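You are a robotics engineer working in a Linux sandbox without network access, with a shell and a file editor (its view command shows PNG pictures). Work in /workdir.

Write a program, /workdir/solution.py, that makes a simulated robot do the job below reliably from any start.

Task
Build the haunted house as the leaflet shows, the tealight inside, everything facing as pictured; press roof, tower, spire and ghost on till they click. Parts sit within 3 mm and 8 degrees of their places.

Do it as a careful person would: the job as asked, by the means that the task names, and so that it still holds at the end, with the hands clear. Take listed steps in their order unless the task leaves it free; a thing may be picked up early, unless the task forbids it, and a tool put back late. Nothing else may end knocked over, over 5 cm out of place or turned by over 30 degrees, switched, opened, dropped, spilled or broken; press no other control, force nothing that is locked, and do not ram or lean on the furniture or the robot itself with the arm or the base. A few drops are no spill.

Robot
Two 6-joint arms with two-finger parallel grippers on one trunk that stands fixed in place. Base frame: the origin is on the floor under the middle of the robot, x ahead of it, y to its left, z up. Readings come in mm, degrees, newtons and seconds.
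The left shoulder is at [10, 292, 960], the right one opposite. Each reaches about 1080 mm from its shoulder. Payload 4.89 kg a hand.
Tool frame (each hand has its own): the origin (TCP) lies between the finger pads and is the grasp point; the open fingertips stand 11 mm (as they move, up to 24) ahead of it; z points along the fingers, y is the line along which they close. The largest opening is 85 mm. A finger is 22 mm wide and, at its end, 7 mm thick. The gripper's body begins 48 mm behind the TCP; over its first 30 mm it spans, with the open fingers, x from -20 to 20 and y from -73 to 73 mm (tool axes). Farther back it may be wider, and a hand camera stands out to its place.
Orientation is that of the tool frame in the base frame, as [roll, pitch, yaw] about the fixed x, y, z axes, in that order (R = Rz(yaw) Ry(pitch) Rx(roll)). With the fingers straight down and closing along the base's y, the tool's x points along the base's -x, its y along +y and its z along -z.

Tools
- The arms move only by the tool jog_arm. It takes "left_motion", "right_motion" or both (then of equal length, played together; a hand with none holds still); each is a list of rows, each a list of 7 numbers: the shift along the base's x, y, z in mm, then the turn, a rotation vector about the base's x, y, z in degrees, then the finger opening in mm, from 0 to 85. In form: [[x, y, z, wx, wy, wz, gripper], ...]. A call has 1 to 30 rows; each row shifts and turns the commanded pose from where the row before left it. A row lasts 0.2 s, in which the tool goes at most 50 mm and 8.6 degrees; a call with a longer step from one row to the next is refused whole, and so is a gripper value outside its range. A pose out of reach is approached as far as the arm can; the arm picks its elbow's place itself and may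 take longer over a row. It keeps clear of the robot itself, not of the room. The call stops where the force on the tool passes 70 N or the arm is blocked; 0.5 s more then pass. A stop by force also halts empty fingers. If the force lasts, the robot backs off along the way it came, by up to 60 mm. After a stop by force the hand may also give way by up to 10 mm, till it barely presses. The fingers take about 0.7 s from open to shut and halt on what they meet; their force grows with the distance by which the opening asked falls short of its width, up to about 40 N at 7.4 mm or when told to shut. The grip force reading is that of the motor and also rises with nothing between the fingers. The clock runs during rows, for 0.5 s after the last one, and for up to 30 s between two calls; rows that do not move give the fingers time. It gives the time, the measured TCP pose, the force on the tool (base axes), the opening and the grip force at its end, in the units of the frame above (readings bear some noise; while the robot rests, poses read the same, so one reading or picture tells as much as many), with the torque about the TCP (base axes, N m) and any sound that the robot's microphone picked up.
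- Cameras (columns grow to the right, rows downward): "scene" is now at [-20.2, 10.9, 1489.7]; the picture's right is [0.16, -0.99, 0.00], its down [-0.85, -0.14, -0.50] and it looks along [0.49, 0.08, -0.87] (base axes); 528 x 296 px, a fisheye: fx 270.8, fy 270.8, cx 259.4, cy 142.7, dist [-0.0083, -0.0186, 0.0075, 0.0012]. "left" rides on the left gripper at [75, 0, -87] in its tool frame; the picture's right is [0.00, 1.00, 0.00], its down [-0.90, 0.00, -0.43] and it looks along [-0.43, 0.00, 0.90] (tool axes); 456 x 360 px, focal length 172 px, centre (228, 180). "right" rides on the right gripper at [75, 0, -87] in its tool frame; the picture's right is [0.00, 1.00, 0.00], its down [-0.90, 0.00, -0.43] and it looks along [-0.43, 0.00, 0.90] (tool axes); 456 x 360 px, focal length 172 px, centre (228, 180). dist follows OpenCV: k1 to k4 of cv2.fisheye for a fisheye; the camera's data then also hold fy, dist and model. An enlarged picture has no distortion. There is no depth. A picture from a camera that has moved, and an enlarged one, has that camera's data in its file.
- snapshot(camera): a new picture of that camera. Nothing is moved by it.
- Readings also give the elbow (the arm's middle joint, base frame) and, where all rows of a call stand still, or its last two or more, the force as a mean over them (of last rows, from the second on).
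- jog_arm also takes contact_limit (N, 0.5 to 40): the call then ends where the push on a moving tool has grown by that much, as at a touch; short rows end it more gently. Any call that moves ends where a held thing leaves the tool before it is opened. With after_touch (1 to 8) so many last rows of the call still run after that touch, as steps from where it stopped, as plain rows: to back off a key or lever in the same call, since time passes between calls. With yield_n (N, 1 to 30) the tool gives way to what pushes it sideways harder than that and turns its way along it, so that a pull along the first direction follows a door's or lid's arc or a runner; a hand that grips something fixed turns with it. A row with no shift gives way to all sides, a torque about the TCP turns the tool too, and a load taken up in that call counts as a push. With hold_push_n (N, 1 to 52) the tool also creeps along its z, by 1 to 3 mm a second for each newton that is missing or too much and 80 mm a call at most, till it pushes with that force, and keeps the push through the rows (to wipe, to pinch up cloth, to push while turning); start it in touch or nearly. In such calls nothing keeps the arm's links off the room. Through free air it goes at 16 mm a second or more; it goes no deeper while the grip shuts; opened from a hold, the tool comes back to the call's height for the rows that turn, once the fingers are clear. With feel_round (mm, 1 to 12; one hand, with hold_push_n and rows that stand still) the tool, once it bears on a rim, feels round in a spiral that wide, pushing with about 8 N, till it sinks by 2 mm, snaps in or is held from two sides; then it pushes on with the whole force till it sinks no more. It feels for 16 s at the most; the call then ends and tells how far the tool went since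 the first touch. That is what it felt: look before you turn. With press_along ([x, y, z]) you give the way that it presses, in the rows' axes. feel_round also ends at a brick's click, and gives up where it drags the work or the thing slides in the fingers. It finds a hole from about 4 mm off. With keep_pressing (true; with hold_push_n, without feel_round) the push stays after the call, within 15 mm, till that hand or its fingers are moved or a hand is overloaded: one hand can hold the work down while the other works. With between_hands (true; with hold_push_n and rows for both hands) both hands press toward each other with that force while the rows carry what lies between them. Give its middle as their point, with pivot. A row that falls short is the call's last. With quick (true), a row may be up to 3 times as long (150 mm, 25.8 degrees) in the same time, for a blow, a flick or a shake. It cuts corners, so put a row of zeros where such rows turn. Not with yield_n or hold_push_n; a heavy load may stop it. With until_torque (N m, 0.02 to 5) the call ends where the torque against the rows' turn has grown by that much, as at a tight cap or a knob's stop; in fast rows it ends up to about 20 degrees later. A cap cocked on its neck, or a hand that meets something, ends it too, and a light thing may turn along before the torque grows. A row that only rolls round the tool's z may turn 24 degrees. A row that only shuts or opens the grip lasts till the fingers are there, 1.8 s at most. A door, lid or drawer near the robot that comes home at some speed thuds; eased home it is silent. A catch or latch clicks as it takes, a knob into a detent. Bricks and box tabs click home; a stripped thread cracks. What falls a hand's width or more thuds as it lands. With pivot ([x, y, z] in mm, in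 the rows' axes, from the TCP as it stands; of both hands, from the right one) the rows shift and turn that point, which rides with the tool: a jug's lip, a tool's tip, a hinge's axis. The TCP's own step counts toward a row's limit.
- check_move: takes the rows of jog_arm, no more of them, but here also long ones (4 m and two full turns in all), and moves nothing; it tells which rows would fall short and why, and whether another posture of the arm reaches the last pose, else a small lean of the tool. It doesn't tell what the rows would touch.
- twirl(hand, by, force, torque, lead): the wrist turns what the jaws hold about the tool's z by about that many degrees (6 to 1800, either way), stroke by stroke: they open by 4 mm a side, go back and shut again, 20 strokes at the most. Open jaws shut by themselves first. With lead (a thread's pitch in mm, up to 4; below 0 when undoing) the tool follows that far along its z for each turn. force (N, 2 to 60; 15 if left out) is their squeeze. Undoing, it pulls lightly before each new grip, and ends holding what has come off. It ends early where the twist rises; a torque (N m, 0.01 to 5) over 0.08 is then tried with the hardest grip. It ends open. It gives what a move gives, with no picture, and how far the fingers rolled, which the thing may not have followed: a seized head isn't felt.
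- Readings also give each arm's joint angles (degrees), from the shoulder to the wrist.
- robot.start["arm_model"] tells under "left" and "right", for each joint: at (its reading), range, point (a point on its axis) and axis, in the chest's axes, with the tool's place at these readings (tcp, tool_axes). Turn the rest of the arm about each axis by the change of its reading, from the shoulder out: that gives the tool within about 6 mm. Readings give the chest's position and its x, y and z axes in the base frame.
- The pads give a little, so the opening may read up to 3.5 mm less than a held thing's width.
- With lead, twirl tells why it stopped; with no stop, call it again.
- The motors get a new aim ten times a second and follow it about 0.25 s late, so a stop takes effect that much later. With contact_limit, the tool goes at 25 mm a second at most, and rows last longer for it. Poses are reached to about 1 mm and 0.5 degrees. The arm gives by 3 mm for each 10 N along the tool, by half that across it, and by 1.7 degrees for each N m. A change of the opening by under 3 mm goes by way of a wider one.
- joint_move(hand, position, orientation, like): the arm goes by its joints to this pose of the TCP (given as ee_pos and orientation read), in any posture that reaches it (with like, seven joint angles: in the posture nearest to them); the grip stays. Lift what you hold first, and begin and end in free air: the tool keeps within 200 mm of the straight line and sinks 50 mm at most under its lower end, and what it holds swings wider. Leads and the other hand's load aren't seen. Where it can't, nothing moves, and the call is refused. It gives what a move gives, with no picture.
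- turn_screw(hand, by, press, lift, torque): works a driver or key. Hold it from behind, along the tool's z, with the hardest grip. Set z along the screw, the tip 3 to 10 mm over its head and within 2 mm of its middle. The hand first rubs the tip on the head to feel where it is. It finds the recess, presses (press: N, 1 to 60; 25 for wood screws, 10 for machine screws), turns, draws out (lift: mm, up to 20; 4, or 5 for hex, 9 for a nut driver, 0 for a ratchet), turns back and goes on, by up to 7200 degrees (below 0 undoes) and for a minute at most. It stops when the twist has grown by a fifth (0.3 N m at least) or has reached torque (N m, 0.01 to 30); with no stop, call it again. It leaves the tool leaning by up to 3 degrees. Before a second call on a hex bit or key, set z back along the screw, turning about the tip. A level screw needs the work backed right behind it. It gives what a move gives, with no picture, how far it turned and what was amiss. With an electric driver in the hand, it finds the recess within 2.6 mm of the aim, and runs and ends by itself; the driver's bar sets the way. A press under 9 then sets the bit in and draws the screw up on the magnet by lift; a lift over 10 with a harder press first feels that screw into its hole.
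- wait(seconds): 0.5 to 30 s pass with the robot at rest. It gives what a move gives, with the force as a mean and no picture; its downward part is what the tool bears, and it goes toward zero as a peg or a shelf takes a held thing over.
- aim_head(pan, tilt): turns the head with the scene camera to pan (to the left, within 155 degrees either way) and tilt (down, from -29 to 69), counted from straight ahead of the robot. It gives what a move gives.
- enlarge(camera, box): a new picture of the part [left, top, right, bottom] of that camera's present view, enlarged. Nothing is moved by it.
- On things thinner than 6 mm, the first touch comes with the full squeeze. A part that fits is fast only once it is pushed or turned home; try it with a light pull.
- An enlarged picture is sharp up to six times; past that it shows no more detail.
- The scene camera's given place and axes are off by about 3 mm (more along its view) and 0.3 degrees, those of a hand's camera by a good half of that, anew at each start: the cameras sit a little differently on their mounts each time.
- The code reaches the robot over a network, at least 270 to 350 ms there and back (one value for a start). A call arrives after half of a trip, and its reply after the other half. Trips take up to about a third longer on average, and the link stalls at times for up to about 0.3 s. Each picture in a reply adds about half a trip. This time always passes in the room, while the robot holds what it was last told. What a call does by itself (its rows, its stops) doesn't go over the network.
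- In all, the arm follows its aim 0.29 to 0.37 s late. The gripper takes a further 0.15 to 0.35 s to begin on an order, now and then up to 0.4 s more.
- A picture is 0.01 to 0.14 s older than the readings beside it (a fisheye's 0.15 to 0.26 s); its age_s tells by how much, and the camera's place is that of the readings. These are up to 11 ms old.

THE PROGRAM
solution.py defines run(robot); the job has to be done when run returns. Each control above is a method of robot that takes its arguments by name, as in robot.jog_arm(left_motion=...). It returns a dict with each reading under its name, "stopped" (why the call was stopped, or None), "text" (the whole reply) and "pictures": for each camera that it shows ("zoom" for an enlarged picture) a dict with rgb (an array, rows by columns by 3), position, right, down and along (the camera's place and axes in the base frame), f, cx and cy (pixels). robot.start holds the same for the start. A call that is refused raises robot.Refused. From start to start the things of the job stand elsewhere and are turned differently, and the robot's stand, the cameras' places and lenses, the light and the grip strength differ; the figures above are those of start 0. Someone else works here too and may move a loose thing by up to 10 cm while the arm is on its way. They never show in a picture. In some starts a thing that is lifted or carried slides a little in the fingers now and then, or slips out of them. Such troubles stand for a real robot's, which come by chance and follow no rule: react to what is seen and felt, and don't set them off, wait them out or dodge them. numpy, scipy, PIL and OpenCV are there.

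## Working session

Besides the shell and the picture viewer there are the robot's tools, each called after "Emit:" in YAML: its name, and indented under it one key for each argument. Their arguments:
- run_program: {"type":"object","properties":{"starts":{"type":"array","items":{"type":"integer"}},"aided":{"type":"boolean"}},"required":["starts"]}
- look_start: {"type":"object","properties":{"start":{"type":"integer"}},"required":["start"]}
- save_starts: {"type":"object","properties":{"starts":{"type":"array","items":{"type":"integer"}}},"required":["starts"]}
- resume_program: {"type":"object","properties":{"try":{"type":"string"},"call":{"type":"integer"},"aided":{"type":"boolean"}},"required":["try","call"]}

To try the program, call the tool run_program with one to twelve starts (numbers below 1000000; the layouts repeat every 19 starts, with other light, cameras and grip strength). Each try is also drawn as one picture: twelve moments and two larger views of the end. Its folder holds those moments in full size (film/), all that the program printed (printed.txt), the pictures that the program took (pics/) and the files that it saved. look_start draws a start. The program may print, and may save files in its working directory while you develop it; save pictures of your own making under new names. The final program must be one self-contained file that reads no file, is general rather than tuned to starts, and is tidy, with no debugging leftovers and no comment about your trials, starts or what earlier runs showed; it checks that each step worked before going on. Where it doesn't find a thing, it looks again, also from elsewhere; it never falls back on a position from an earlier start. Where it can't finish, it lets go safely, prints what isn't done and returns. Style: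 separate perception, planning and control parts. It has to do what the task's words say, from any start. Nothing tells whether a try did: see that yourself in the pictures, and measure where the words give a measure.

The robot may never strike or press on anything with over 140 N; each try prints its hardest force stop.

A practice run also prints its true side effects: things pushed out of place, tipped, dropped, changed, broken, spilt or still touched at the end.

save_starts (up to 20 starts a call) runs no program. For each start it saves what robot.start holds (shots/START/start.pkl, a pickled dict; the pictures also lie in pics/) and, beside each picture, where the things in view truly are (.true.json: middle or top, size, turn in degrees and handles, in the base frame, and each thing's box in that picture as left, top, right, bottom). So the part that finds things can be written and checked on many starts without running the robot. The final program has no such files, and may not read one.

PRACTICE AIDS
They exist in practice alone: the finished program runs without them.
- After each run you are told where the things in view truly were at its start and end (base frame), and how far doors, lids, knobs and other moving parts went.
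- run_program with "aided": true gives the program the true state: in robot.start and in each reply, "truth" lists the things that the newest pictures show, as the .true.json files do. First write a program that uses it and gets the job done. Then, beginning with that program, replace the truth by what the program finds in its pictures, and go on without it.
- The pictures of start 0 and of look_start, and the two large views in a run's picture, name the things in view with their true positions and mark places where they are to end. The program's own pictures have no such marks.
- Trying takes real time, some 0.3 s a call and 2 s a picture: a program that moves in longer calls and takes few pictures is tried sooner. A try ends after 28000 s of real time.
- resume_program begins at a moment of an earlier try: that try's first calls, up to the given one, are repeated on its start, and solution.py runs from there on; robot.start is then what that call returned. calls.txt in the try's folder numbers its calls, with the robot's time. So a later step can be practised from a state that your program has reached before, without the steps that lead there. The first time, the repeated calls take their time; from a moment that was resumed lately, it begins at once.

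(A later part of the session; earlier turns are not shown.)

View /workdir/runs/037_start98/film.png

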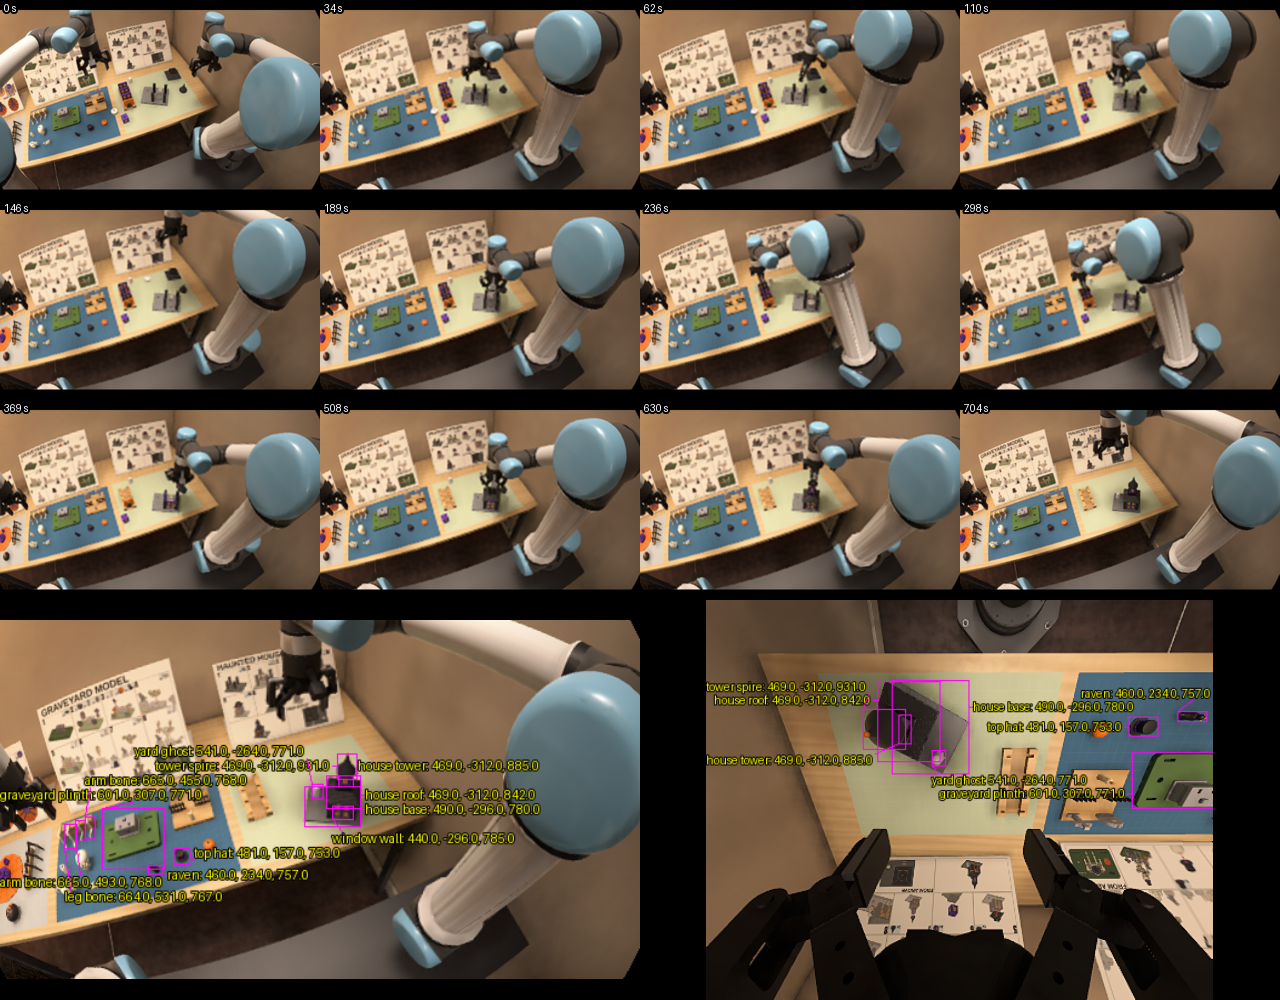

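```bash
cd /workdir && awk '/===== ghost/{f=1} f' runs/037_start106/log.txt | cut -c1-200 | head -30
```

```text
===== ghost 566.6
  rest ghost [715.9 -265.5 740.4 yaw 8.6 tilt 0.0] share 0.24 moved [-8.16, 7.4, -0.0] -10.0 ov086 []
!!! SETBACK 575.2 the ghost is not where it was
== review 575.2 ['ghost']
  standing base 0.7 [724.1 -211.9 740.4 yaw -90.9 tilt 0.0] 5.3s
  standing ghost 0.93 [562.9 -35.7 740.4 yaw 18.6 tilt 0.0] 0.1s
  rest ghost [562.7 -35.2 740.4 yaw 20.5 tilt 0.0] share 0.85 moved [-0.12, 0.47, -0.0] 1.89 ov087 []
  rest ghost [562.4 -35.4 741.0 yaw -28.8 tilt 0.0] share 0.87 moved [-0.13, -0.15, -0.0] 0.77 ov088 []
  rest ghost [562.4 -35.4 741.0 yaw 74.0 tilt 0.0] share 0.87 moved [-0.13, -0.14, -0.0] 0.78 ov089 []
  rest ghost [562.5 -35.4 741.0 yaw 126.1 tilt 0.0] share 0.86 moved [-0.12, -0.13, -0.0] 0.15 ov090 []
  rest ghost [562.5 -35.4 741.0 yaw 23.5 tilt 0.0] share 0.86 moved [-0.11, -0.12, -0.0] -0.06 ov091 []
  locate ghost 8.5s ('[562.6 -35.2 740.4 yaw 23.2 tilt 0.0]', [562.6, -35.2, 760.7], ['ov092', 'ov093', 'ov094']) []
  examined ghost [560.1, -33.07, 755.37] [562.6 -35.2 740.4 yaw 23.2 tilt 0.0]
===== ghost 619.9
  rest ghost [563.0 -35.7 740.4 yaw 22.9 tilt 0.0] share 0.95 moved [0.35, -0.48, -0.0] -0.32 ov095 []
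  face [0.0, 0.0, 0.0, 1.31, 0.0, 0.0, 0.0]
  rest ghost [562.8 -34.8 740.4 yaw 23.1 tilt 0.0] share 0.83 moved [-0.19, 0.95, -0.0] 0.23 ov096 []
  face [0.0, 0.0, 0.0, 0.0, 0.0, 0.0, 0.0]
  rest ghost [562.8 -34.4 740.4 yaw 22.2 tilt 0.0] share 0.92 moved [0.02, 0.39, -0.0] -0.91 ov097 []
  face [0.0, 1.13, 0.0, 0.0, 0.0, 0.0, 0.0]
  rest ghost [562.1 -34.8 740.4 yaw 21.4 tilt 0.0] share 0.92 moved [-0.7, -0.44, 0.0] -0.82 ov098 []
  face [0.0, 5.73, 27.29, 5.69, 0.0, 0.0, 0.0]
  plan seat ghost 2.1s ('tool', array([557., -30., 778.,   0.,  -0., 134.]), 25, 42, 'to', array([ 693., -271.,  788.,   -0.,    0.,  -82.]), 'tilt', 0, 'z', 750)
  rest ghost [562.2 -34.7 740.4 yaw 124.4 tilt 0.0] share 0.88 moved [0.1, 0.16, 0.0] 0.14 ov099 []
  plan seat ghost 2.0s ('tool', array([557., -30., 778.,   0.,  -0., 134.]), 25, 42, 'to', array([ 693., -271.,  788.,   -0.,    0.,  -82.]), 'tilt', 0, 'z', 750)
    jog 664.0 {'contact_limit': 5} [557.1 -27.5 779.1 yaw 134.0 tilt 0.1] [0.0, 0.2, -0.4] 41.8  []
  rest ghost [562.1 -34.4 740.4 yaw 124.1 tilt 0.0] share 0.9 moved [-0.09, 0.23, -0.0] -0.26 ov100 []
    aligned [-0.08, -0.57, -0.99] [-0.35, 0.22, -0.11]
  fit measure_gripped [561.7 -34.6 740.4 yaw 124.4 tilt 0.0] share 0.93 change [0.05, 0.74, 0.0, -0.0, -0.0, 0.25] ov101
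  fit measure_gripped [561.7 -34.6 740.4 yaw 124.4 tilt 0.0] share 0.95 change [0.1, 0.43, 0.0, -0.0, -0.0, 0.25] ov102
```

```bash
cd /workdir && cat src/c_colour.py
```

```text
# Log red/green and log blue/green of each hue under white light, and the log brightness of the grounds.
HUES = {"mat": (0.05, -0.26), "wood": (0.26, -0.39), "blue": (-0.32, 0.15), "neutral": (0.13, -0.10),
        "purple": (0.38, 0.40), "orange": (0.62, -0.72), "yellow": (0.25, -0.85)}
GROUNDS = {"mat": 0.0, "wood": -0.1, "blue": -0.44, "burnt": -0.2}
TABLE_HEIGHT = 740.0            # that of a usual table, as a first guess
COLOURS = [None, "grey", "black", "white", "purple", "orange", "yellow", "wood"]


def burnt_out(image):
    """The large areas that are too bright for the camera."""
    bright = (image[..., :2].max(-1) > 243) & (image[..., 1] > 215)
    _, labels, sizes, _ = cv2.connectedComponentsWithStats(bright.astype(np.uint8))
    large = (labels > 0) & (sizes[labels, cv2.CC_STAT_AREA] > 0.06 * image.any(-1).sum())
    return cv2.dilate(large.astype(np.uint8), np.ones((3, 3))) > 0


def chroma_of(colours):
    return np.log((colours[..., [0, 2]] + 2) / (colours[..., 1:2] + 2))


def colour_cast(colours):
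    """The shift of hues under which the well-exposed colours are most like the table's common ones."""
    colours = colours[(colours[:, 1] > 50) & (colours.max(1) < 235)]
    counts = np.histogram2d(*chroma_of(colours).T, bins=np.arange(-1.005, 1.01, 0.01))[0]
    density = np.sqrt(cv2.GaussianBlur(counts, (0, 0), 3))
    casts = np.array(list(itertools.product(range(-25, 26), repeat=2)))
    scores = sum(density[tuple((casts + np.round(100 + 100 * np.array(HUES[name])).astype(int)).T)]
                 for name in ("mat", "wood", "blue", "neutral"))
    return casts[scores.argmax()] / 100


def hues_of(image, cast):
    """A mask for each hue and for what is burnt out, and each pixel's log brightness against the ground around it."""
    logs, burnt, chroma = np.log(image + 2), burnt_out(image), chroma_of(image) - np.float32(cast)
    table = np.array(list(HUES.values()), np.float32)

    def nearest(shift):
        return np.where(image.any(-1) & ~burnt, norm(chroma[..., None, :] - shift - table, axis=-1).argmin(-1), -1)

    numbers = nearest(0)
    if np.sum(numbers == 0) > 0.05 * np.sum(numbers >= 0):
        numbers = nearest(np.clip(np.median(chroma[numbers == 0], axis=0) - table[0], -0.06, 0.06))
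    hues = {name: numbers == i for i, name in enumerate(HUES)} | {"burnt": burnt}
    light = logs[..., 1] - sum(offset * hues[name] for name, offset in GROUNDS.items())
    ground = (sum(hues[name] for name in GROUNDS) * (light > np.percentile(light, 90) - 1.0)).astype(np.float32)
    size = (image.shape[1] // 4 | 1,) * 2
    near = cv2.blur(ground, size)
    overall = (light * ground).sum() / ground.sum() if ground.any() else np.percentile(light, 80)
    return hues, logs[..., 1] - (cv2.blur((light * ground).astype(np.float32), size) + 0.02 * overall) / (near + 0.02)


class Bench:
    """The work table: a green mat on it, a blue one to its left, the room's wall to its right, the leaflet behind."""

    MAT = np.array([370.0, 460.0])
    TO_FRONT, TO_WALL, TO_BLUE, TO_LEFT = 212.0, 348.0, 260.0, 400.0        # from the mat's middle
    CELL = 4.0

    def __init__(self, middle):
        """The middle is where the search for the mat begins; like the height, it is measured before use."""
        self.height, self.clutter = TABLE_HEIGHT, []
        self.cast = np.zeros(2)     # how the light and the camera shift its hues
        self.place(middle)

    def place(self, middle):
        self.middle = np.array(middle)
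        self.leaflet = frame(self.middle[0] + self.MAT[0] / 2 + 15, self.middle[1], self.height)

    def fixtures(self):
        """The wall and the leaflet, which leans back from its foot."""
        wall = box_shape((-1500, 1500), (-self.TO_WALL - 50, -self.TO_WALL), (-100, 1500))
        leaflet = Shape().solid(np.r_[corners((0, 300), (-350, 450), (0,)), corners((170, 300), (-350, 450), (270,))])
        return [Thing("wall", frame(*self.middle, self.height), wall), Thing("leaflet", self.leaflet, leaflet)]

    def on_mat(self, points):
        return np.all(np.abs(points[..., :2] - self.middle) < self.MAT / 2 - 3, axis=-1)

    def in_reach(self, points):
        """Which points lie in the part of the table where the kit's parts may be."""
        x, y = np.moveaxis(points[..., :2] - self.middle, -1, 0)
        before_leaflet = (points - self.leaflet[:3, 3]) @ self.leaflet[:3, 0] < np.where(y > 270, -70, 0)
        return (x > -self.TO_FRONT) & (y > -self.TO_WALL - 60) & (y < self.TO_LEFT) & before_leaflet

    def plan(self, views, known=()):
        """A grid of points on the table, and their colours in the steepest views; black where none shows them."""
        steps = np.arange(-140, 141) * self.CELL
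        grid = np.stack(np.meshgrid(self.middle[0] + steps, self.middle[1] + steps, self.height, indexing="ij"), -1)
        grid = grid[:, :, 0]
        image, steepest = np.zeros(grid.shape, np.float32), np.zeros(grid.shape[:2])
        for view in views:
            pixels = view.pixels(grid)
            column, row = np.moveaxis(pixels.round().astype(int).clip(0, np.array(view.rgb.shape[1::-1]) - 1), -1, 0)
            free = cv2.dilate(cover(view, view.occluders + list(known)), np.ones((9, 9))) == 0
            steep = unit(view.eye - grid)[..., 2] * view.shows(pixels) * free[row, column]
            image[steep > steepest] = view.image[row, column][steep > steepest]
            steepest = np.maximum(steep, steepest)
        return grid, image

    def find_mat(self, views):
        """Sets the bench where the views show both mats with wood around them; tells whether they show enough."""
        grid, image = self.plan(views)
        self.cast = colour_cast(image[self.in_reach(grid)])
        hues = hues_of(image, self.cast)[0]
        x, y = np.moveaxis(grid[..., :2] - self.middle, -1, 0)
        table, green = (np.abs(x) < self.TO_FRONT) & (y > 60 - self.TO_WALL), self.on_mat(grid)
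        blue = (np.abs(x) < self.MAT[0] / 2 - 3) & (y > self.TO_BLUE)
        pattern = {"blue": 2.0 * blue - table, "mat": 2.0 * green - table, "wood": table - 2.0 * (green | blue),
                   "burnt": 0.3 * table - 1.3 * blue}
        votes = [cv2.filter2D(hues[name].astype(float), -1, weights, borderType=cv2.BORDER_CONSTANT)
                 for name, weights in pattern.items()]
        total = sum(votes) * (votes[0] > 500)
        if total.max() * self.CELL ** 2 < 0.35 * self.MAT.prod():
            return False
        self.place(grid.reshape(-1, 3)[total.argmax(), :2])
        return True

    def find_leaflet(self, views):
        """Its foot is the line behind the mat where wood gives way to paper."""
        grid, image = self.plan(views)
        maps = hues_of(image, self.cast)[0]
        votes = maps["neutral"].astype(float) - maps["wood"] - maps["mat"]
        near = np.abs(grid - self.leaflet[:3, 3]) < (150, 200, 1)
        points, votes = grid[near.all(-1)], votes[near.all(-1)]

        def contrast(foot):
            behind = (points - foot[:3, 3]) @ foot[:3, 0]
            return votes @ (np.sign(behind) * (np.abs(behind) < 16))

        feet = [self.leaflet @ frame(x, yaw=yaw) for x in range(-12, 120, 4) for yaw in range(-12, 13, 2)]
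        foot = max(feet, key=contrast)
        if contrast(foot) > 150:
            self.leaflet = foot @ frame(-3)

    def find_clutter(self, views, known):
        """The other kit's things on the blue mat, each taken to be as high as it is long."""
        grid, image = self.plan(views, known)
        maps = hues_of(image, self.cast)[0]
        blue = cv2.morphologyEx((maps["blue"] & self.in_reach(grid)).astype(np.uint8), cv2.MORPH_OPEN, np.ones((2, 2)))
        self.clutter = []
        if blue.any():
            x, y, width, height = cv2.boundingRect(blue)
            other = np.zeros_like(blue)
            other[y + 2:y + height - 2, x + 2:x + width] = 1
            other &= np.any([mask for name, mask in maps.items() if name != "blue"], axis=0)
            count, labels = cv2.connectedComponents(cv2.morphologyEx(other, cv2.MORPH_OPEN, np.ones((3, 3))))
            for points in (grid[labels == i] for i in range(1, count)):
                top = min(78.0, np.ptp(points, axis=0).max())
                self.clutter.append(Thing("clutter", np.eye(4), Shape().solid(np.r_[points, points + [0, 0, top]])))


def paint(canvas, view, shape, pose, shrink=1.0, corner=(0, 0)):
    for points, colour in shape.coloured(apply(inv(pose), view.eye)):
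        pixels = (view.pixels(apply(pose, points)) + 0.5) * shrink - 0.5 - corner
        hull = cv2.convexHull((8 * pixels.clip(-1e4, 1e4)).astype(np.int32))
        cv2.fillConvexPoly(canvas, hull, 1 + COLOURS.index(colour), cv2.LINE_8, 3)


def cover(view, things, shrink=1.0):
    """The things as the view would show them: for each pixel 1 + the number of its colour, else 0."""
    canvas = np.zeros(np.round(np.array(view.rgb.shape[:2]) * shrink).astype(int), np.uint8)
    for thing in sorted(things, key=lambda thing: (thing.name not in ("base", "rack"), -norm(thing.middle - view.eye))):
        paint(canvas, view, thing.shape, thing.pose, shrink)
    return canvas


class Evidence:
    """How each pixel of a view speaks for (1) or against (-1) each colour, known things set aside."""

    def __init__(self, view, bench, known=(), detail=1.2):
        self.view = view
        self.shrink = min(1.0, detail / view.scale(view.at_height(np.array(view.rgb.shape[1::-1]) / 2, bench.height)))
        hidden = cv2.dilate(cover(view, view.occluders[-1:] + bench.clutter, self.shrink), np.ones((5, 5))) > 0
        expected = cover(view, known, self.shrink)
        hues, light = hues_of(cv2.resize(view.image, hidden.shape[::-1], interpolation=cv2.INTER_AREA), bench.cast)
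        self.pixels = (np.indices(hidden.shape)[::-1].transpose(1, 2, 0) + 0.5) / self.shrink - 0.5
        ground = view.at_height(self.pixels, bench.height)
        hidden |= ~bench.in_reach(ground)
        neutral, burnt, wood = hues["neutral"], hues["burnt"], hues["wood"] & bench.on_mat(ground)
        plate = expected == 1 + COLOURS.index("grey")
        palest_grey = max(-0.1, np.median(light[plate]) + 0.25) if plate.any() else -0.1
        in_glare = ~burnt & (cv2.blur(burnt.astype(np.float32), (19, 19)) > 0.55)       # all that a white part leaves
        masks = [np.ones_like(hidden), neutral & (light > -0.8) & (light < palest_grey),
                 neutral & (light < -0.6) | (light < -0.95) & ~hues["purple"] & ~hues["blue"] & ~hues["orange"],
                 neutral & (light > -0.55) | in_glare & (expected == 0), hues["purple"], hues["orange"] | wood,
                 hues["yellow"] | hues["orange"] | wood, wood]
        explained = burnt.copy()
        for number, mask in enumerate(masks, 1):
            explained |= mask & (cv2.dilate((expected == number).astype(np.uint8), np.ones((5, 5))) > 0)
        against = np.where(explained & ~plate, -0.1, -1.0)
        weights = [np.where(mask & ~explained, 1.0, against) * ~hidden for mask in masks]
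        self.weights = np.pad(np.array([0 * against] + weights, np.float32), ((0, 0), (1, 1), (1, 1)))

    def window(self, shape, pose, border=1):
        """The shape painted on a small canvas, and the rows and columns of the weights under it."""
        pixels = self.view.pixels(apply(pose, shape.vertices())).clip(-500, 1000) * self.shrink
        low, high = pixels.min(0).astype(int) - border - 1, pixels.max(0).astype(int) + border + 2
        canvas = np.zeros((high - low)[::-1], np.uint8)
        paint(canvas, self.view, shape, pose, self.shrink, low)
        columns, rows = (np.arange(a + 1, b + 1).clip(0, size - 1)
                         for a, b, size in zip(low, high, self.weights.shape[:0:-1]))
        return canvas, rows[:, None], columns

    def score(self, shape, pose):
        return self.weights[self.window(shape, pose)].sum()

    def match(self, thing):
        """1 if the thing fills its outline and its colour ends there; 0 or less if it isn't there."""
        canvas, rows, columns = self.window(thing.shape, thing.pose, 8)
        inside = (canvas > 0).astype(np.uint8)
        rim = cv2.dilate(inside, np.ones((13, 13))) > cv2.dilate(inside, np.ones((3, 3)))
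        beyond = self.weights[1 + COLOURS.index(thing.kind.colour), rows, columns][rim] > 0
        return (self.weights[canvas, rows, columns].sum() - beyond.sum()) / max(1, inside.sum())

    def spots(self, thing, height, count=3):
        """Points at that height where the view has a blot of the thing's colour and size, with its strength."""
        colour = np.maximum(self.weights[1 + COLOURS.index(thing.kind.colour), 1:-1, 1:-1], 0)
        middle = self.view.at_height(self.pixels[len(colour) // 2, colour.shape[1] // 2], height)
        radius = 0.6 * thing.radius * self.view.scale(middle) * self.shrink
        share, found = cv2.GaussianBlur(colour, (0, 0), 0.6 * radius) - cv2.GaussianBlur(colour, (0, 0), 2 * radius), []
        while len(found) < count and share.max() > 0.03:
            row, column = np.unravel_index(share.argmax(), share.shape)
            found.append((share.max(), self.view.at_height(self.pixels[row, column], height)))
            cv2.circle(share, (int(column), int(row)), int(2 * radius), 0, -1)
        return found


def climb(evidences, thing, free, step):
    """Shifts and turns the thing in the free directions till its colours meet the pictures' best."""
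    def score(pose):
        return sum(evidence.score(thing.shape, pose) for evidence in evidences)

    pose, best = thing.pose, score(thing.pose)
    while step > 0.4:
        before = best
        for axis, sign in itertools.product(free, (1, -1)):
            move = np.eye(6)[axis] * sign * (step if axis < 3 else np.degrees(1.3 * step / thing.radius))
            pivot = frame(*apply(pose, thing.centre))
            moved = pivot @ twist(move) @ inv(pivot) @ pose
            if (value := score(moved)) > best:
                pose, best = moved, value
        if best == before:
            step /= 2
    return best, thing.at(pose)


def ranked(evidences, guesses, free, step, tries):
    """The most promising guesses, each improved as far as it goes, the best first."""
    guesses = sorted(guesses, key=lambda thing: -sum(e.score(thing.shape, thing.pose) for e in evidences))
    climbs = (climb(evidences, thing, free, step) for thing in guesses[:tries])
    return [thing for _, thing in sorted(climbs, key=lambda found: -found[0])]


def find_standing(evidences, thing, foot):
    """The thing, upright with its foot at that height, where it best meets a view; and how well."""
    found = [(-1.0, thing)]
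    free = (0, 1, 5) if thing.kind.spin > 15 else (0, 1)
    yaws = np.arange(0, thing.kind.spin if thing.name != "ghost" else 1, 15)
    for evidence in evidences:
        spots = evidence.spots(thing, foot + 0.5 * thing.centre[2])
        for _, (x, y, _) in (spot for spot in spots if spot[0] > 0.4 * spots[0][0]):
            guesses = [thing.at(frame(x, y, foot, yaw) @ frame(*-thing.centre[:2])) for yaw in yaws]
            best = ranked([evidence], guesses, free, thing.radius / 6, 1 + len(yaws) // 5)[0]
            found.append((evidence.match(best), best))
    return max(found, key=lambda pair: pair[0])


def find_lying(evidences, thing, foot):
    """The likeliest poses of the thing in any attitude, from close views that look at it from different sides."""
    spots = [(evidence.view.eye, spot[1]) for evidence in evidences for spot in evidence.spots(thing, foot, 1)]
    if len(spots) < 2:
        return []
    across = [np.eye(3) - np.outer(unit(spot - eye), unit(spot - eye)) for eye, spot in spots]
    middle = np.linalg.solve(sum(across), sum(plane @ eye for plane, (eye, _) in zip(across, spots)))
    spins = np.arange(0, thing.kind.spin if thing.name != "ghost" else 1, 22.5)
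    turns = [frame(yaw=yaw) @ turn(x=tilt) @ frame(yaw=spin) for tilt in np.arange(0, 181, 22.5) for spin in spins
             for yaw in np.linspace(0, 360, max(1, round(18 * np.sin(np.radians(tilt)))), endpoint=False)]
    bulk = thing.shape.skin(4.0).mean(0)
    guesses = [thing.at(frame(*middle) @ turned @ frame(*-bulk)) for turned in turns]
    found = ranked(evidences, guesses, range(6), thing.radius / 8, 20)
    rolls = [twist(np.r_[bulk, roll]) @ frame(*-bulk) for roll in Rotation.create_group("O").as_rotvec(degrees=True)]
    found = ranked(evidences, [thing.at(found[0].pose @ roll) for roll in rolls] + found[1:10], range(6), 3, 33)
    distinct = []
    for one in found:
        if all(one.offset(other.pose)[2] > 20 or norm(one.middle - other.middle) > 10 for other in distinct):
            distinct.append(one)
    return distinct[:4]


def find_rack(evidences, height):
    """The rack and the walls that stand in it, or None. All views have to agree on its ends."""
    parts = [Thing("rack", np.eye(4), RACK)] + [Thing(name, pose) for name, pose in RACK_WALLS]
    whole = merged("window wall", parts, np.eye(4))
    whole.kind = whole.kind._replace(spin=360)
    whole = find_standing(evidences, whole, height + 3)[1]
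    guesses = [whole.at(whole.pose @ frame(0, RACK_PITCH * (shift + 3 * flip), 0, 180 * flip))
               for shift in range(-2, 3) for flip in (0, 1)]
    whole = ranked(evidences, guesses, (0, 1, 5), 4, 3)[0]
    rack, *walls = (part.at(whole.pose @ part.pose) for part in parts)
    seen = np.median([max(evidence.match(wall) for evidence in evidences) for wall in walls]) > 0.1
    return [rack, *walls] if seen else None


def best_turn(thing, measure):
    """What measure gives for the thing. The ghost is tried in several turns: its hem's outline changes with them."""
    turns = np.array([0, -10, 10, -20, 20] if thing.name == "ghost" else [0])
    found = [measure(thing.pose @ frame(yaw=yaw)) for yaw in turns]
    return found[np.argmax([share for _, share in found] - 0.003 * np.abs(turns))]


def measure_resting(view, thing, off=8.0):
    """The pose of a thing that may have shifted and turned on its support, and the share of edges seen."""
    upright_round = thing.name in ROUND and tilt_of(thing.pose) < 5
    turned = min(26.0, np.degrees(off / norm((thing.vertices - thing.middle)[:, :2], axis=1).max()))
    ranges = (off, off, 0, 0, 0, 0 if upright_round else turned)
    spread = (3, 3, 0, 0, 0, 0 if upright_round and thing.name != "ghost" else 3)

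    def measure(pose):
        pose = sweep(view, thing.shape, pose, frame(*thing.middle), ranges, max(0.8, off / 8))
        return fit([view], thing.shape, pose, spread, frame(*apply(pose, thing.centre)))

    return best_turn(thing, measure)


def measure_gripped(view, thing, centred):
    """The pose of a thing that the shutting fingers have left where it stood, or have drawn to their middle."""
    readings = [fit([view], thing.shape, pose, (1, 1, 0, 0, 0, 1.5), frame(*thing.middle))
                for pose in (centred, thing.pose)]
    return max([(centred, 0.5)] + readings, key=lambda reading: reading[1])[0]


def measure_held(view, thing, pads):
    """The pose of a thing that may have slid between the pads (given as a frame), and the share of edges seen.

    The simplest reading wins unless another is clearly better: no slide, then one up or down, then any slide.
    The ghost may also have rolled on its folds.
    """
    def likeliest(guesses):
        readings = [(fit([view], thing.shape, pose, spread, pads), doubt) for pose, spread, doubt in guesses]
        return max(readings, key=lambda reading: reading[0][1] - reading[1])[0]

    firm, upright = (0.3, 0.6, 0.3, 0.3, 0.4, 0.7), (0.6, 0.6, 1.5, 0.3, 1.5, 0.7)
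    free, rolling = (2, 0.6, 2, 0.3, 3, 0.7), (1.5, 1, 1.5, 3, 3, 4)
    slid = sweep(view, thing.shape, thing.pose, pads, (12, 0, 12, 0, 20, 0), 1.0)
    sunk = [sweep(view, thing.shape, raised(thing.pose, -by), pads, (0, 0, 2, 0, 3, 0), 0.5) for by in (-3, 4, 8, 12)]
    pose, share = likeliest([(thing.pose, firm, 0), (slid, free, 0.17)] + [(guess, upright, 0.07) for guess in sunk])
    if thing.name != "ghost":
        return pose, share
    rolled = [(pose @ frame(yaw=yaw), rolling, doubt) for yaw, doubt in ((0, 0.08), (-7, 0.13), (7, 0.13))]
    return likeliest([(pose, firm, 0)] + rolled)


def measure_anywhere(views, thing, resting):
    """Refines a rough pose from several views; a resting thing stays upright at its height."""
    def refine(start, spread):
        return best_turn(start, lambda pose: fit(views, thing.shape, pose, spread, frame(*start.middle),
                                                 reaches=(2.5, 2, 1.5, 1, 0.7, 0.6)))

    slanted = thing.pose, 0.0
    if not resting:
        slanted = refine(thing, (3, 3, 3, 6, 6, 6))
        if tilt_of(slanted[0]) > 7:
            return slanted
        thing = thing.at(frame(*apply(slanted[0], thing.centre), yaw_of(slanted[0])) @ frame(*-thing.centre))
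    upright = refine(thing.at(measure_resting(views[0], thing, 3)[0]), (3, 3, 0 if resting else 2, 0, 0, 5))
    return slanted if slanted[1] > upright[1] + 0.1 else upright


def locate(views, thing, point, scene):
    """How a part stands or lies near the point, going by both its colours and its edges; None if it isn't there."""
    evidences = [Evidence(view, scene.bench, scene.things(), 36 / thing.radius) for view in views]
    standing, options = find_standing(evidences, thing, scene.bench.height)[1], []
    if scene.in_rack(standing):
        standing = find_standing(evidences, thing, scene.rack.pose[2, 3])[1]
    for found in [standing] * (standing is not thing) + find_lying(evidences, thing, point[2]):
        pose, share = measure_anywhere(views, found, found is standing)
        match = np.mean([evidence.match(thing.at(pose)) for evidence in evidences])
        if share > 0.45 and match > 0.1 and scene.allows(thing.at(pose)):
            options.append((share + match + 0.1 * (found is standing), pose))
    return max(options, key=lambda option: option[0])[1] if options else None


def colour_agreement(view, wall, bench):
    """How much of a wall's face shows its colour, or of its windows theirs if that is less; 0 if it is hardly seen."""
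    eye = apply(inv(wall.pose), view.eye)
    face = apply(wall.pose, corners(np.arange(-22, 23, 1.5), [2.5 * np.sign(eye[1])], np.arange(3, 68, 1.5)))
    seen = face[view.shows(view.pixels(face)) & view.unhidden(face)]
    if len(seen) / len(face) * abs(unit(eye - wall.centre)[1]) < 0.15:
        return 0.0
    evidence = Evidence(view, bench, detail=2.5)
    columns, rows = (view.pixels(seen) * evidence.shrink).round().astype(int).T
    expected = cover(view, [wall], evidence.shrink)[rows, columns]
    shown = evidence.weights[expected, rows + 1, columns + 1] > 0
    areas = [expected == 1 + COLOURS.index(colour) for colour in (wall.kind.colour, "yellow")]
    return min(shown[area].sum() / max(1, area.sum()) for area in areas)


def is_there(view, thing):
    pose, share = fit([view], thing.shape, thing.pose, (1.5, 1.5, 1, 1, 1, 2), frame(*thing.middle))
    return share > 0.5 and thing.at(pose).sits(thing.pose)


def face_votes(evidence, ghost):
    """The ghost's hem looks alike in seven turns: for each, the dark area (mm2) where its face would be."""
    black = 1 + COLOURS.index("black")
    votes = []
    for k in range(7):
        canvas, rows, columns = evidence.window(ghost.shape, ghost.pose @ frame(yaw=k * 360 / 7))
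        votes.append(np.sum((canvas == black) & (evidence.weights[black, rows, columns] > 0)))
    return np.array(votes) / (evidence.view.scale(ghost.middle) * evidence.shrink) ** 2


class Scene:
    """What is known of the things on the table."""

    def __init__(self, bench):
        self.bench = bench
        self.base = self.rack = None
        self.loose = []         # parts yet to be fitted whose places are known
        self.lost = []          # parts that have to be looked for
        self.seated = {}        # the fitted parts, by the number of their step

    def open_steps(self):
        return [step for step in range(len(LEAFLET)) if step not in self.seated]

    def house(self):
        return [self.base, *self.seated.values()] if self.base else []

    def place_house(self, pose):
        self.base.pose = pose
        for step, thing in self.seated.items():
            thing.pose = pose @ LEAFLET[step][1]

    def seat(self, thing, step):
        self.loose.remove(thing)
        self.seated[step] = thing
        self.place_house(self.base.pose)

    def things(self, without=None):
        return [thing for thing in self.house() + [self.rack] + self.loose if thing and thing is not without]

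    def obstacles(self, without=None):
        return self.things(without) + self.bench.clutter + self.bench.fixtures()

    def lose(self, thing):
        self.seated = {step: part for step, part in self.seated.items() if part is not thing}
        if thing in self.loose:
            self.loose.remove(thing)
        if thing not in self.lost:
            self.lost.append(thing)

    def settle(self, thing, pose):
        """Notes where a part lies."""
        thing.pose = pose
        if thing in self.lost:
            self.lost.remove(thing)
        if thing not in self.loose:
            self.loose.append(thing)

    def in_rack(self, thing):
        return room_around(thing.pose[None, :3, 3], [self.rack]) < 1

    def allows(self, thing):
        """Whether a part can be there: resting on something, and not within the table or anything but the rack."""
        points = np.r_[apply(thing.pose, thing.shape.skin(4.0)), thing.middle[None]]
        room = room_around(points, [other for other in self.things(thing) if other is not self.rack])
        return -5 < min(points[:, 2].min() - self.bench.height, room, max(0, room_around(points, [self.rack]))) < 6
```

```bash
cd /workdir && cat src/d_plan.py
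```

```text
# ======================================================================================
# Planning
# ======================================================================================


Links = namedtuple("Links", "middles radii strain")


class Reach:
    """Where an arm's links lie for a pose of its tool."""

    def __init__(self, start, side):
        model = start["arm_model"][side]
        joints = np.array(model["point"]) + start["chest position"]
        tcp, along = np.add(model["tcp"], start["chest position"]), np.array(model["tool_axes"][2])
        sideways = np.array(model["axis"][1])
        self.shoulder = joints[0]
        self.upper_arm, self.forearm = (norm(np.cross(joints[b] - joints[a], sideways)) for a, b in ((1, 3), (3, 4)))
        self.offset, self.wrist_offset = ((joints[5] - joints[i]) @ sideways for i in (0, 4))
        self.hand_length = (tcp - joints[5]) @ along
        self.wrist_link = norm(tcp - self.hand_length * along - joints[5])

    def bearing(self, tool):
        """The direction of the plane in which the arm folds."""
        x, y, _ = apply(tool, [0, 0, -self.hand_length]) - self.shoulder
        return np.degrees(np.arctan2(y, x) - np.arcsin(np.clip(self.offset / np.hypot(x, y), -1, 1)))

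    def split(self, tool):
        """The tool's position, its lean as a rotation vector, and its heading within the wrist's range."""
        lean = unit(np.cross([0, 0, -1], tool[:3, 2])) * tilt_of(tool @ DOWN)
        bearing = self.bearing(tool)
        return np.r_[tool[:3, 3], lean[:2], bearing + wrap(yaw_of(turn(*-lean) @ tool @ DOWN) - bearing)]

    def between(self, start, goal, fractions):
        a, b = self.split(start), self.split(goal)
        return [tool_pose(*(a + t * (b - a))) for t in fractions]

    def length(self, start, goal, shift, angle):
        """How many steps of that shift and angle the way takes."""
        change = self.split(goal) - self.split(start)
        return max(norm(change[:3]) / shift, (norm(change[3:5]) + abs(change[5])) / angle)

    def effort(self, tool):
        """Grows as the tool leans and as the wrist turns away from the middle of its range."""
        return tilt_of(tool @ DOWN) / 10 + (abs(self.split(tool)[5] - self.bearing(tool)) / 120) ** 2

    def links(self, tool):
        """Middles and radii of balls that cover wrist and forearm, and the arm's strain: over 1 is out of reach."""
        out, sideways, up = frame(yaw=self.bearing(tool))[:3, :3].T
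        along = tool[:3, 2]
        wrist = apply(tool, [0, 0, -self.hand_length])
        link = unit(np.cross(along, sideways))
        knuckle = wrist - self.wrist_link * link
        end = knuckle - self.wrist_offset * sideways
        ahead, above = (end - self.shoulder) @ out, (end - self.shoulder) @ up
        span = np.hypot(ahead, above)
        cosine = (span ** 2 + self.upper_arm ** 2 - self.forearm ** 2) / (2 * span * self.upper_arm)
        rise = np.arctan2(above, ahead) + np.arccos(np.clip(cosine, -1, 1))
        elbow = self.shoulder + self.upper_arm * (np.cos(rise) * out + np.sin(rise) * up)
        cramped, stretched = 160 / np.hypot(ahead, 0.7 * above), (span / (0.975 * (self.upper_arm + self.forearm))) ** 4
        rolled = np.degrees(np.arccos(np.clip(-link @ tool[:3, 0], -1, 1))) / 165
        folded = max(-along @ sideways / 0.8, -link @ unit(end - elbow) / 0.57)     # the wrist onto the forearm
        middles = np.r_[np.linspace(end - 26 * sideways, knuckle + 15 * sideways, 5), np.linspace(end, elbow, 9),
                        np.linspace(knuckle - 15 * link, wrist + 15 * link, 4),
                        np.linspace(wrist - 20 * along, wrist + 90 * along, 4)]
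        radii = np.r_[np.full(5, 43), np.linspace(45, 60, 9), np.full(8, 43)]
        return Links(middles, radii, max(cramped, stretched, rolled, folded))


def tool_pose(x, y, z, lean_x=0.0, lean_y=0.0, heading=0.0):
    return frame(x, y, z) @ turn(lean_x, lean_y) @ frame(yaw=heading) @ DOWN


Grasp = namedtuple("Grasp", "tool width opening")
Plan = namedtuple("Plan", "grasp goal final", defaults=[False])     # final: the goal is the part's seat


class Planner:
    """Chooses grasps, places, viewpoints and ways that keep hand and arm off everything else."""

    FINAL_LEAN, MOST_LEAN = 21, 66
    PITCHES = (0, 10, -10, 20, -20, 30, -30, 38, -38, 45, -45, 55, -55, 65, -65)
    PAD_SPOTS = ((0, 3), (7, 5), (-7, 5), (9, 2.5), (-9, 2.5), (10, 1.2), (-10, 1.2))   # across, and back from the tip

    def __init__(self, reach, scene):
        self.reach, self.scene = reach, scene

    def clearance(self, tool, opening, obstacles, load=np.zeros((0, 3)), floor=0.3, strain=1.0):
        links = self.reach.links(tool)
        points = apply(tool, np.r_[hand_points(round(opening)), load])
        if links.strain > strain or points[:, 2].min() < self.scene.bench.height + floor:
            return -np.inf
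        return room_around(points, obstacles, most=room_around(links.middles, obstacles, links.radii + 8))

    def crowding(self, grasp, obstacles):
        """A cost for how near the hand comes to other things on its way down to a grasp."""
        least = self.clearance(grasp.tool, grasp.width, obstacles, floor=0.2)
        for height in (0, 30, 70):
            if least > 0.2:
                least = min(least, self.clearance(raised(grasp.tool, height), grasp.opening, obstacles, floor=0.2))
        stretched = self.reach.links(raised(grasp.tool, 170)).strain > 1
        return np.inf if least <= 0.2 else 4 * max(0, 1 - least / 10) ** 2 + 4 * max(0, 3 - least) + 5 * stretched

    def grasps(self, thing, most_lean):
        """Ways to grip the thing as it lies, with a cost each, the cheapest first."""
        pose, found = thing.pose, []
        if thing.name in ROUND and tilt_of(pose) > 20:
            level = pose[:3, :3].T @ np.cross(pose[:3, 2], [0, 0, 1])
            pose = pose @ frame(yaw=np.degrees(np.arctan2(level[1], level[0])))
        for pinch in thing.kind.pinches:
            for sign, pitch in itertools.product((1, -1), self.PITCHES):
                across = sign * pose[:3, :3] @ pinch.axis
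                along = unit(across[2] * across - [0, 0, 1])
                tool = frame(*apply(pose, pinch.centre))
                tool[:3, :3] = np.c_[np.cross(across, along), across, along]
                if abs(across[2]) > 0.9 or tilt_of((tool := tool @ turn(y=pitch)) @ DOWN) > most_lean:
                    continue
                cost = self.reach.effort(tool) + pinch.cost
                for rank, (x, back) in enumerate(((0, pinch.depth),) + self.PAD_SPOTS):
                    shifted = tool @ frame(-x, 0, back - fingertip(pinch.width))
                    for tight, spare in enumerate((17, 9)):
                        grasp = Grasp(shifted, pinch.width, min(OPEN, pinch.width + spare))
                        found.append((cost + 0.8 * ((rank + 1) // 2) + 2 * tight, grasp))
        return sorted(found, key=lambda pair: pair[0])

    def fits_round(self, grasp, thing):
        """Whether nothing but the pads meets the thing."""
        return all(room_around(apply(raised(grasp.tool, height), hand_points(round(opening))), [thing]) > least
                   for opening, height, least in ((grasp.width + 3, 0, 0.1), (grasp.opening, 0, 1.5),
                                                  (grasp.opening, 15, 1.5)))

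    def best_plan(self, thing, grasps, goal_groups, most_lean, loaded):
        """The cheapest pair of a grasp and a goal. The goals of a group differ only in place and yaw."""
        obstacles, best, least, known = self.scene.obstacles(thing), None, np.inf, {}

        def crowding_at(grasp, tool):
            key = (*tool.round(2).flat, grasp.opening)
            if key not in known:
                known[key] = self.crowding(grasp._replace(tool=tool), obstacles)
            return known[key]

        for cost, grasp in grasps:
            if cost + goal_groups[0][0] >= least:
                break
            hold, at_start = inv(thing.pose) @ grasp.tool, None
            for goal_cost, goals in goal_groups:
                tips = [[x, y * grasp.width, fingertip(grasp.width)] for x in (-11, 11) for y in (-0.5, 0.5)]
                lowest = min(apply(tool, tips)[:, 2].min() for tool in (grasp.tool, goals[0] @ hold))
                if (cost + goal_cost >= least or lowest < self.scene.bench.height + 0.2
                        or tilt_of(goals[0] @ hold @ DOWN) > most_lean):
                    continue
                if at_start is None:
                    at_start = 0 if loaded else crowding_at(grasp, grasp.tool)
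                    if not loaded and np.isfinite(at_start) and not self.fits_round(grasp, thing):
                        at_start = np.inf
                if cost + at_start + goal_cost >= least:
                    continue
                for effort, _, goal in sorted((self.reach.effort(goal @ hold) + 0.02 * i, i, goal)
                                              for i, goal in enumerate(goals))[:40]:
                    total = cost + at_start + goal_cost + effort
                    if total < least:
                        total += crowding_at(grasp, goal @ hold)
                    if total < least:
                        best, least = Plan(grasp, goal), total
        return best

    def to_seat(self, thing, seat):
        """A plan that takes the part straight to its seat, or None.

        A wall that has to be held aslant is let go part of the way down its slots.
        """
        goals = [self.scene.base.pose @ seat @ frame(yaw=spin) for spin in range(0, 360, thing.kind.spin)]
        grasps = self.grasps(thing, self.MOST_LEAN)
        straight = [(cost, grasp) for cost, grasp in grasps
                    if cost < MAKESHIFT and tilt_of(inv(thing.pose) @ grasp.tool @ DOWN) < self.FINAL_LEAN]
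        plan = self.best_plan(thing, straight, [(0, goals)], self.FINAL_LEAN, False)
        if plan is None and "wall" in thing.name:
            groups = [(short / 10, [raised(goal, short) for goal in goals]) for short in (25, 35, 45)]
            plan = self.best_plan(thing, grasps, groups, self.MOST_LEAN, False)
        return plan and plan._replace(final=True)

    def free_spots(self, thing):
        """Places on the mat with room around them, the best first."""
        bench, things = self.scene.bench, self.scene.obstacles(thing)
        spots = [np.r_[bench.middle + offset, bench.height + 2]
                 for offset in itertools.product(range(-140, 141, 35), range(-140, 211, 35))]
        rooms = [min(room_around(spot[None], things, most=110), spot[0] - 340) for spot in spots]
        order = np.argsort([0.08 * norm(spot - thing.middle) - room for spot, room in zip(spots, rooms)])
        chosen = []
        for i in order:
            if rooms[i] > thing.radius + 10 and all(norm(spots[i] - other) > 60 for other in chosen):
                chosen.append(spots[i])
        return chosen[:4]

    def to_mat(self, thing, grasp=None, may_lie=None):
        """A plan that sets the part on a free spot, upright or so that it rights itself, or None.

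        With may_lie, a test for poses, the part may also be left lying in a pose that passes it.
        """
        spots, tilt, rights = self.free_spots(thing), tilt_of(thing.pose), thing.kind.rights
        righting = unit(np.cross(thing.pose[:3, 2], [0, 0, 1]))
        most, groups = tilt if may_lie else min(tilt, rights), []
        for rest in sorted({0, *(angle for angle in (rights, thing.kind.lies, tilt) if 5 < angle <= most)}):
            turned = turn(*righting * (tilt - rest)) @ thing.pose
            turned[:3, 3] = 0
            x, y, _ = apply(turned, thing.centre)
            lying = frame(-x, -y, self.scene.bench.height - thing.at(turned).vertices[:, 2].min()) @ turned
            goals = [frame(*spot[:2], 0, yaw) @ lying for spot in spots for yaw in range(0, 360, 30)]
            if rights < rest < 135:
                goals = list(itertools.islice(filter(may_lie, goals), 8))
            topples = rights == 0 and tilt > 45     # a thin part that is stood up by a leaning hand
            if goals:
                groups.append((35 * topples if rest == 0 else 8 + rest / 8 + 10 * (rest > rights), goals))
        groups.sort(key=lambda group: group[0])
        grasps = [(0, grasp)] if grasp else self.grasps(thing, self.MOST_LEAN)
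        return self.best_plan(thing, grasps, groups, self.MOST_LEAN, bool(grasp)) if groups else None

    def plan(self, thing, seat):
        """A plan to the seat if one is given, else one that stands the part up, else one that prepares for either.

        Failing that, a part that is hemmed in is laid in the open anyhow.
        """
        def onward(part):
            return seat is not None and self.to_seat(part, seat) or part.kind.rights and self.to_mat(part)

        plan = onward(thing) or self.to_mat(thing, may_lie=lambda goal: onward(thing.at(goal)))
        if plan is None and room_around(thing.vertices, self.scene.obstacles(thing)) < 15:
            return self.to_mat(thing, may_lie=lambda goal: True)
        return plan

    def hindrance(self, thing):
        """A loose part close to the thing that can be stood elsewhere to make room for the hand, or None."""
        skin = apply(thing.pose, thing.shape.skin(8.0))
        others = [part for part in self.scene.loose if part is not thing and part.kind.rights]
        return next((part for part in others if room_around(skin, [part]) < 35 and self.to_mat(part)), None)

    def hover(self, thing, grasp):
        """A pose over a grasp from which the camera sees the thing between the open fingers."""
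        lowest = apply(grasp.tool, hand_points(round(OPEN)))[:, 2].min()
        first = max(thing.vertices[:, 2].max() + 22 - lowest, 45)
        poses = [raised(grasp.tool, first + extra) for extra in range(0, 150, 15)]
        return next((pose for pose in poses if self.clearance(pose, OPEN, self.scene.obstacles()) > 6), poses[0])

    def viewpoint(self, start, point, distance, slant, avoid=(), gaze=20, headings=range(-150, 151, 30), target=None):
        """A tool pose whose camera sees the point from about slant off the vertical, not along the avoided rays.

        gaze is the angle by which the camera's ray is turned from the tool's axis towards the fingers.
        """
        ray = np.array([-np.sin(np.radians(gaze)), 0, np.cos(np.radians(gaze))])
        leans = [(0, 0)] + [tuple(lean[:2]) for size in (15, 30) for lean in ring(size, 0, 8)]
        options = []
        for lean, heading in itertools.product(leans, headings):
            turned = tool_pose(0, 0, 0, *lean, heading)
            tool = frame(*point) @ turned @ frame(*(-distance * ray - CAMERA_MOUNT[:3, 3]))
            sight = turned[:3, :3] @ ray
            alike = sum(max(0, 1 - norm(sight - other) / 0.65) for other in avoid)
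            options.append((0.5 * self.reach.effort(tool) + abs(np.degrees(np.arccos(-sight[2])) - slant) / 8
                            + 10 * alike + 0.04 * self.reach.length(start, tool, 40, 8), len(options), tool))
        obstacles = self.scene.obstacles()
        for hiding in (self.scene.things(target), []):
            for _, _, tool in sorted(options):
                eye = apply(tool, CAMERA_MOUNT[:3, 3])
                if (room_around(np.linspace(point, eye, 40)[3:], hiding) > 4
                        and self.clearance(tool, OPEN, obstacles, floor=25) > 12):
                    return tool
        return None

    def route(self, start, goal, opening, held=None):
        """Waypoints from above start to above goal, as low as the things between allow; None if there is no way."""
        obstacles, strain = self.scene.obstacles(held), max(1, self.reach.links(start).strain + 0.02)
        load = apply(inv(start) @ held.pose, held.shape.skin(8.0)) if held else np.zeros((0, 3))

        def room(pose, floor=1.0):
            return self.clearance(pose, opening, obstacles, load, floor, strain)

        def clear(a, b, margin):
            fractions = sorted(np.linspace(0, 1, int(self.reach.length(a, b, 15, 6)) + 2), key=lambda t: abs(t - 0.5))
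            return all(room(pose, margin) > margin for pose in self.reach.between(a, b, fractions))

        def towards_hub(pose, margin):
            ways = [raised(pose, rise) for rise in range(0, 280, 40)]
            margin = min(margin, max(map(room, ways)) - 1)
            return next((way for way in ways if clear(way, hub, margin)), None)

        bench = self.scene.bench
        hub = tool_pose(np.clip(bench.middle[0], 560, 700), bench.middle[1] + 40, bench.height + 290)
        for margin in (12, 5, 1):
            for level in np.arange(min(start[2, 3], goal[2, 3]), max(bench.height + 330, start[2, 3] + 80), 20):
                a, b = (raised(pose, max(0, level - pose[2, 3])) for pose in (start, goal))
                if clear(a, b, margin):
                    return [a, b]
            a, b = towards_hub(start, margin), towards_hub(goal, margin)
            if a is not None and b is not None:
                return [a, hub, b]
        return None
```

```bash
cd /workdir && head -24 runs/037_start106/log.txt | cut -c1-200; ls runs/037_start106/pics | head -40; grep -h "standing ghost\|standing tealight" runs/03[37]_*/log.txt | awk '{print $2,$3}' | sort | uniq -c | awk '{printf "%s:%s(%s) ", $2,$3,$1}'
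```

```text
  mat [674.0, -254.2] True 1 [0.01, 0.01]
  mat [674.0, -258.2] True 4 [0.01, 0.0]
  standing base 0.86 [697.1 -256.7 740.0 yaw -91.4 tilt 0.0] 2.0s
  standing window wall 0.49 [639.0 -86.6 743.0 yaw -90.1 tilt 0.0] 2.8s
  standing roof 0.84 [647.9 -410.3 740.0 yaw 4.1 tilt 0.0] 0.7s
  standing spire 0.78 [531.4 -338.9 740.0 yaw 0.0 tilt 0.0] 0.2s
  standing tower 0.81 [820.3 -374.4 740.0 yaw 44.5 tilt 0.0] 0.1s
  standing tealight 0.86 [839.3 -196.3 740.0 yaw 0.0 tilt 0.0] 0.1s
  standing ghost 0.42 [724.1 -272.9 740.0 yaw 18.6 tilt 0.0] 0.2s
  rest base [696.1 -255.8 740.0 yaw -91.3 tilt 0.0] share 0.98 moved [-1.03, 0.96, -0.0] 0.11 ov001 []
  fit calibrate [694.7 -256.1 740.4 yaw -91.5 tilt 0.0] share 0.95 change [0.39, -1.32, 0.37, -0.0, -0.0, -0.22] ov002
calibrated [-0.78, 0.27, -1.29, 0.28, 0.07, 0.2] mat [674.0, -258.2] 740.37 leaflet [903.0 -258.0 740.0 yaw -4.0 tilt 0.0] clutter 2
===== tealight 74.7
  plan seat tealight 1.2s ('tool', array([ 839., -196.,  769.,    0.,    0.,   -0.]), 37.5, 54.5, 'to', array([ 705., -232.,  779.,   -0.,    0.,  -92.]), 'tilt', 0, 'z', 750)
  rest tealight [837.0 -196.6 740.4 yaw 0.0 tilt 0.0] share 0.91 moved [-2.29, -0.26, 0.0] 0.0 ov003 []
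  plan seat tealight 0.9s ('tool', array([ 837., -197.,  769.,   -0.,   -0.,    0.]), 37.5, 54.5, 'to', array([ 705., -232.,  779.,   -0.,    0.,  -92.]), 'tilt', 0, 'z', 750)
    jog 91.0 {'contact_limit': 5} [838.2 -196.2 772.9 yaw -0.2 tilt 0.1] [0.5, 0.1, -0.9] 53.9  []
  rest tealight [836.9 -196.6 740.4 yaw 0.0 tilt 0.0] share 0.79 moved [-0.07, -0.04, -0.0] 0.0 ov004 []
    aligned [-0.46, 0.05, 0.39] [0.1, -0.0, 0.2]
  fit measure_gripped [837.0 -196.8 740.4 yaw -0.0 tilt 0.0] share 0.77 change [0.06, -0.23, -0.0, -0.0, 0.0, -0.0] ov005
  fit measure_gripped [837.0 -196.8 740.4 yaw 0.0 tilt 0.0] share 0.76 change [0.06, -0.18, -0.0, -0.0, 0.0, 0.0] ov006
  gripped tealight 37.4 34.9
  route 0.1s [[836.0, -197.0, 874.0], [706.0, -232.0, 874.0]]
  held tealight share 0.67 slid [-0.03, 0.02, -0.01, 0.05, -0.01, -0.0] ov007 [705.15, -231.99, 863.93] []
000_left.json
000_left.png
000_right.json
000_right.png
000_scene.json
000_scene.png
004_zoom.json
004_zoom.png
006_zoom.json
006_zoom.png
009_zoom.json
009_zoom.png
011_zoom.json
011_zoom.png
014_zoom.json
014_zoom.png
017_zoom.json
017_zoom.png
020_zoom.json
020_zoom.png
025_zoom.json
025_zoom.png
029_zoom.json
029_zoom.png
033_zoom.json
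033_zoom.png
036_zoom.json
036_zoom.png
041_zoom.json
041_zoom.png
048_zoom.json
048_zoom.png
053_zoom.json
053_zoom.png
054_zoom.json
054_zoom.png
056_zoom.json
056_zoom.png
057_zoom.json
057_zoom.png
ghost:0.42(1) ghost:0.46(1) ghost:0.6(1) ghost:0.62(1) ghost:0.64(1) ghost:0.65(1) ghost:0.66(1) ghost:0.67(2) ghost:0.71(1) ghost:0.73(1) ghost:0.75(1) ghost:0.78(3) ghost:0.79(1) ghost:0.8(1) ghost:0.81(3) ghost:0.84(1) ghost:0.85(3) ghost:0.87(1) ghost:0.9(1) ghost:0.91(2) ghost:0.93(1) ghost:0.95(1) tealight:0.58(1) tealight:0.64(1) tealight:0.66(1) tealight:0.72(1) tealight:0.73(2) tealight:0.78(2) tealight:0.79(1) tealight:0.8(1) tealight:0.86(3) tealight:0.87(1) tealight:0.88(1) tealight:0.89(1) tealight:0.9(1) tealight:0.91(2) tealight:0.92(1) tealight:0.93(1) tealight:0.94(2) tealight:0.95(2) tealight:0.96(1) tealight:0.97(1) 
```

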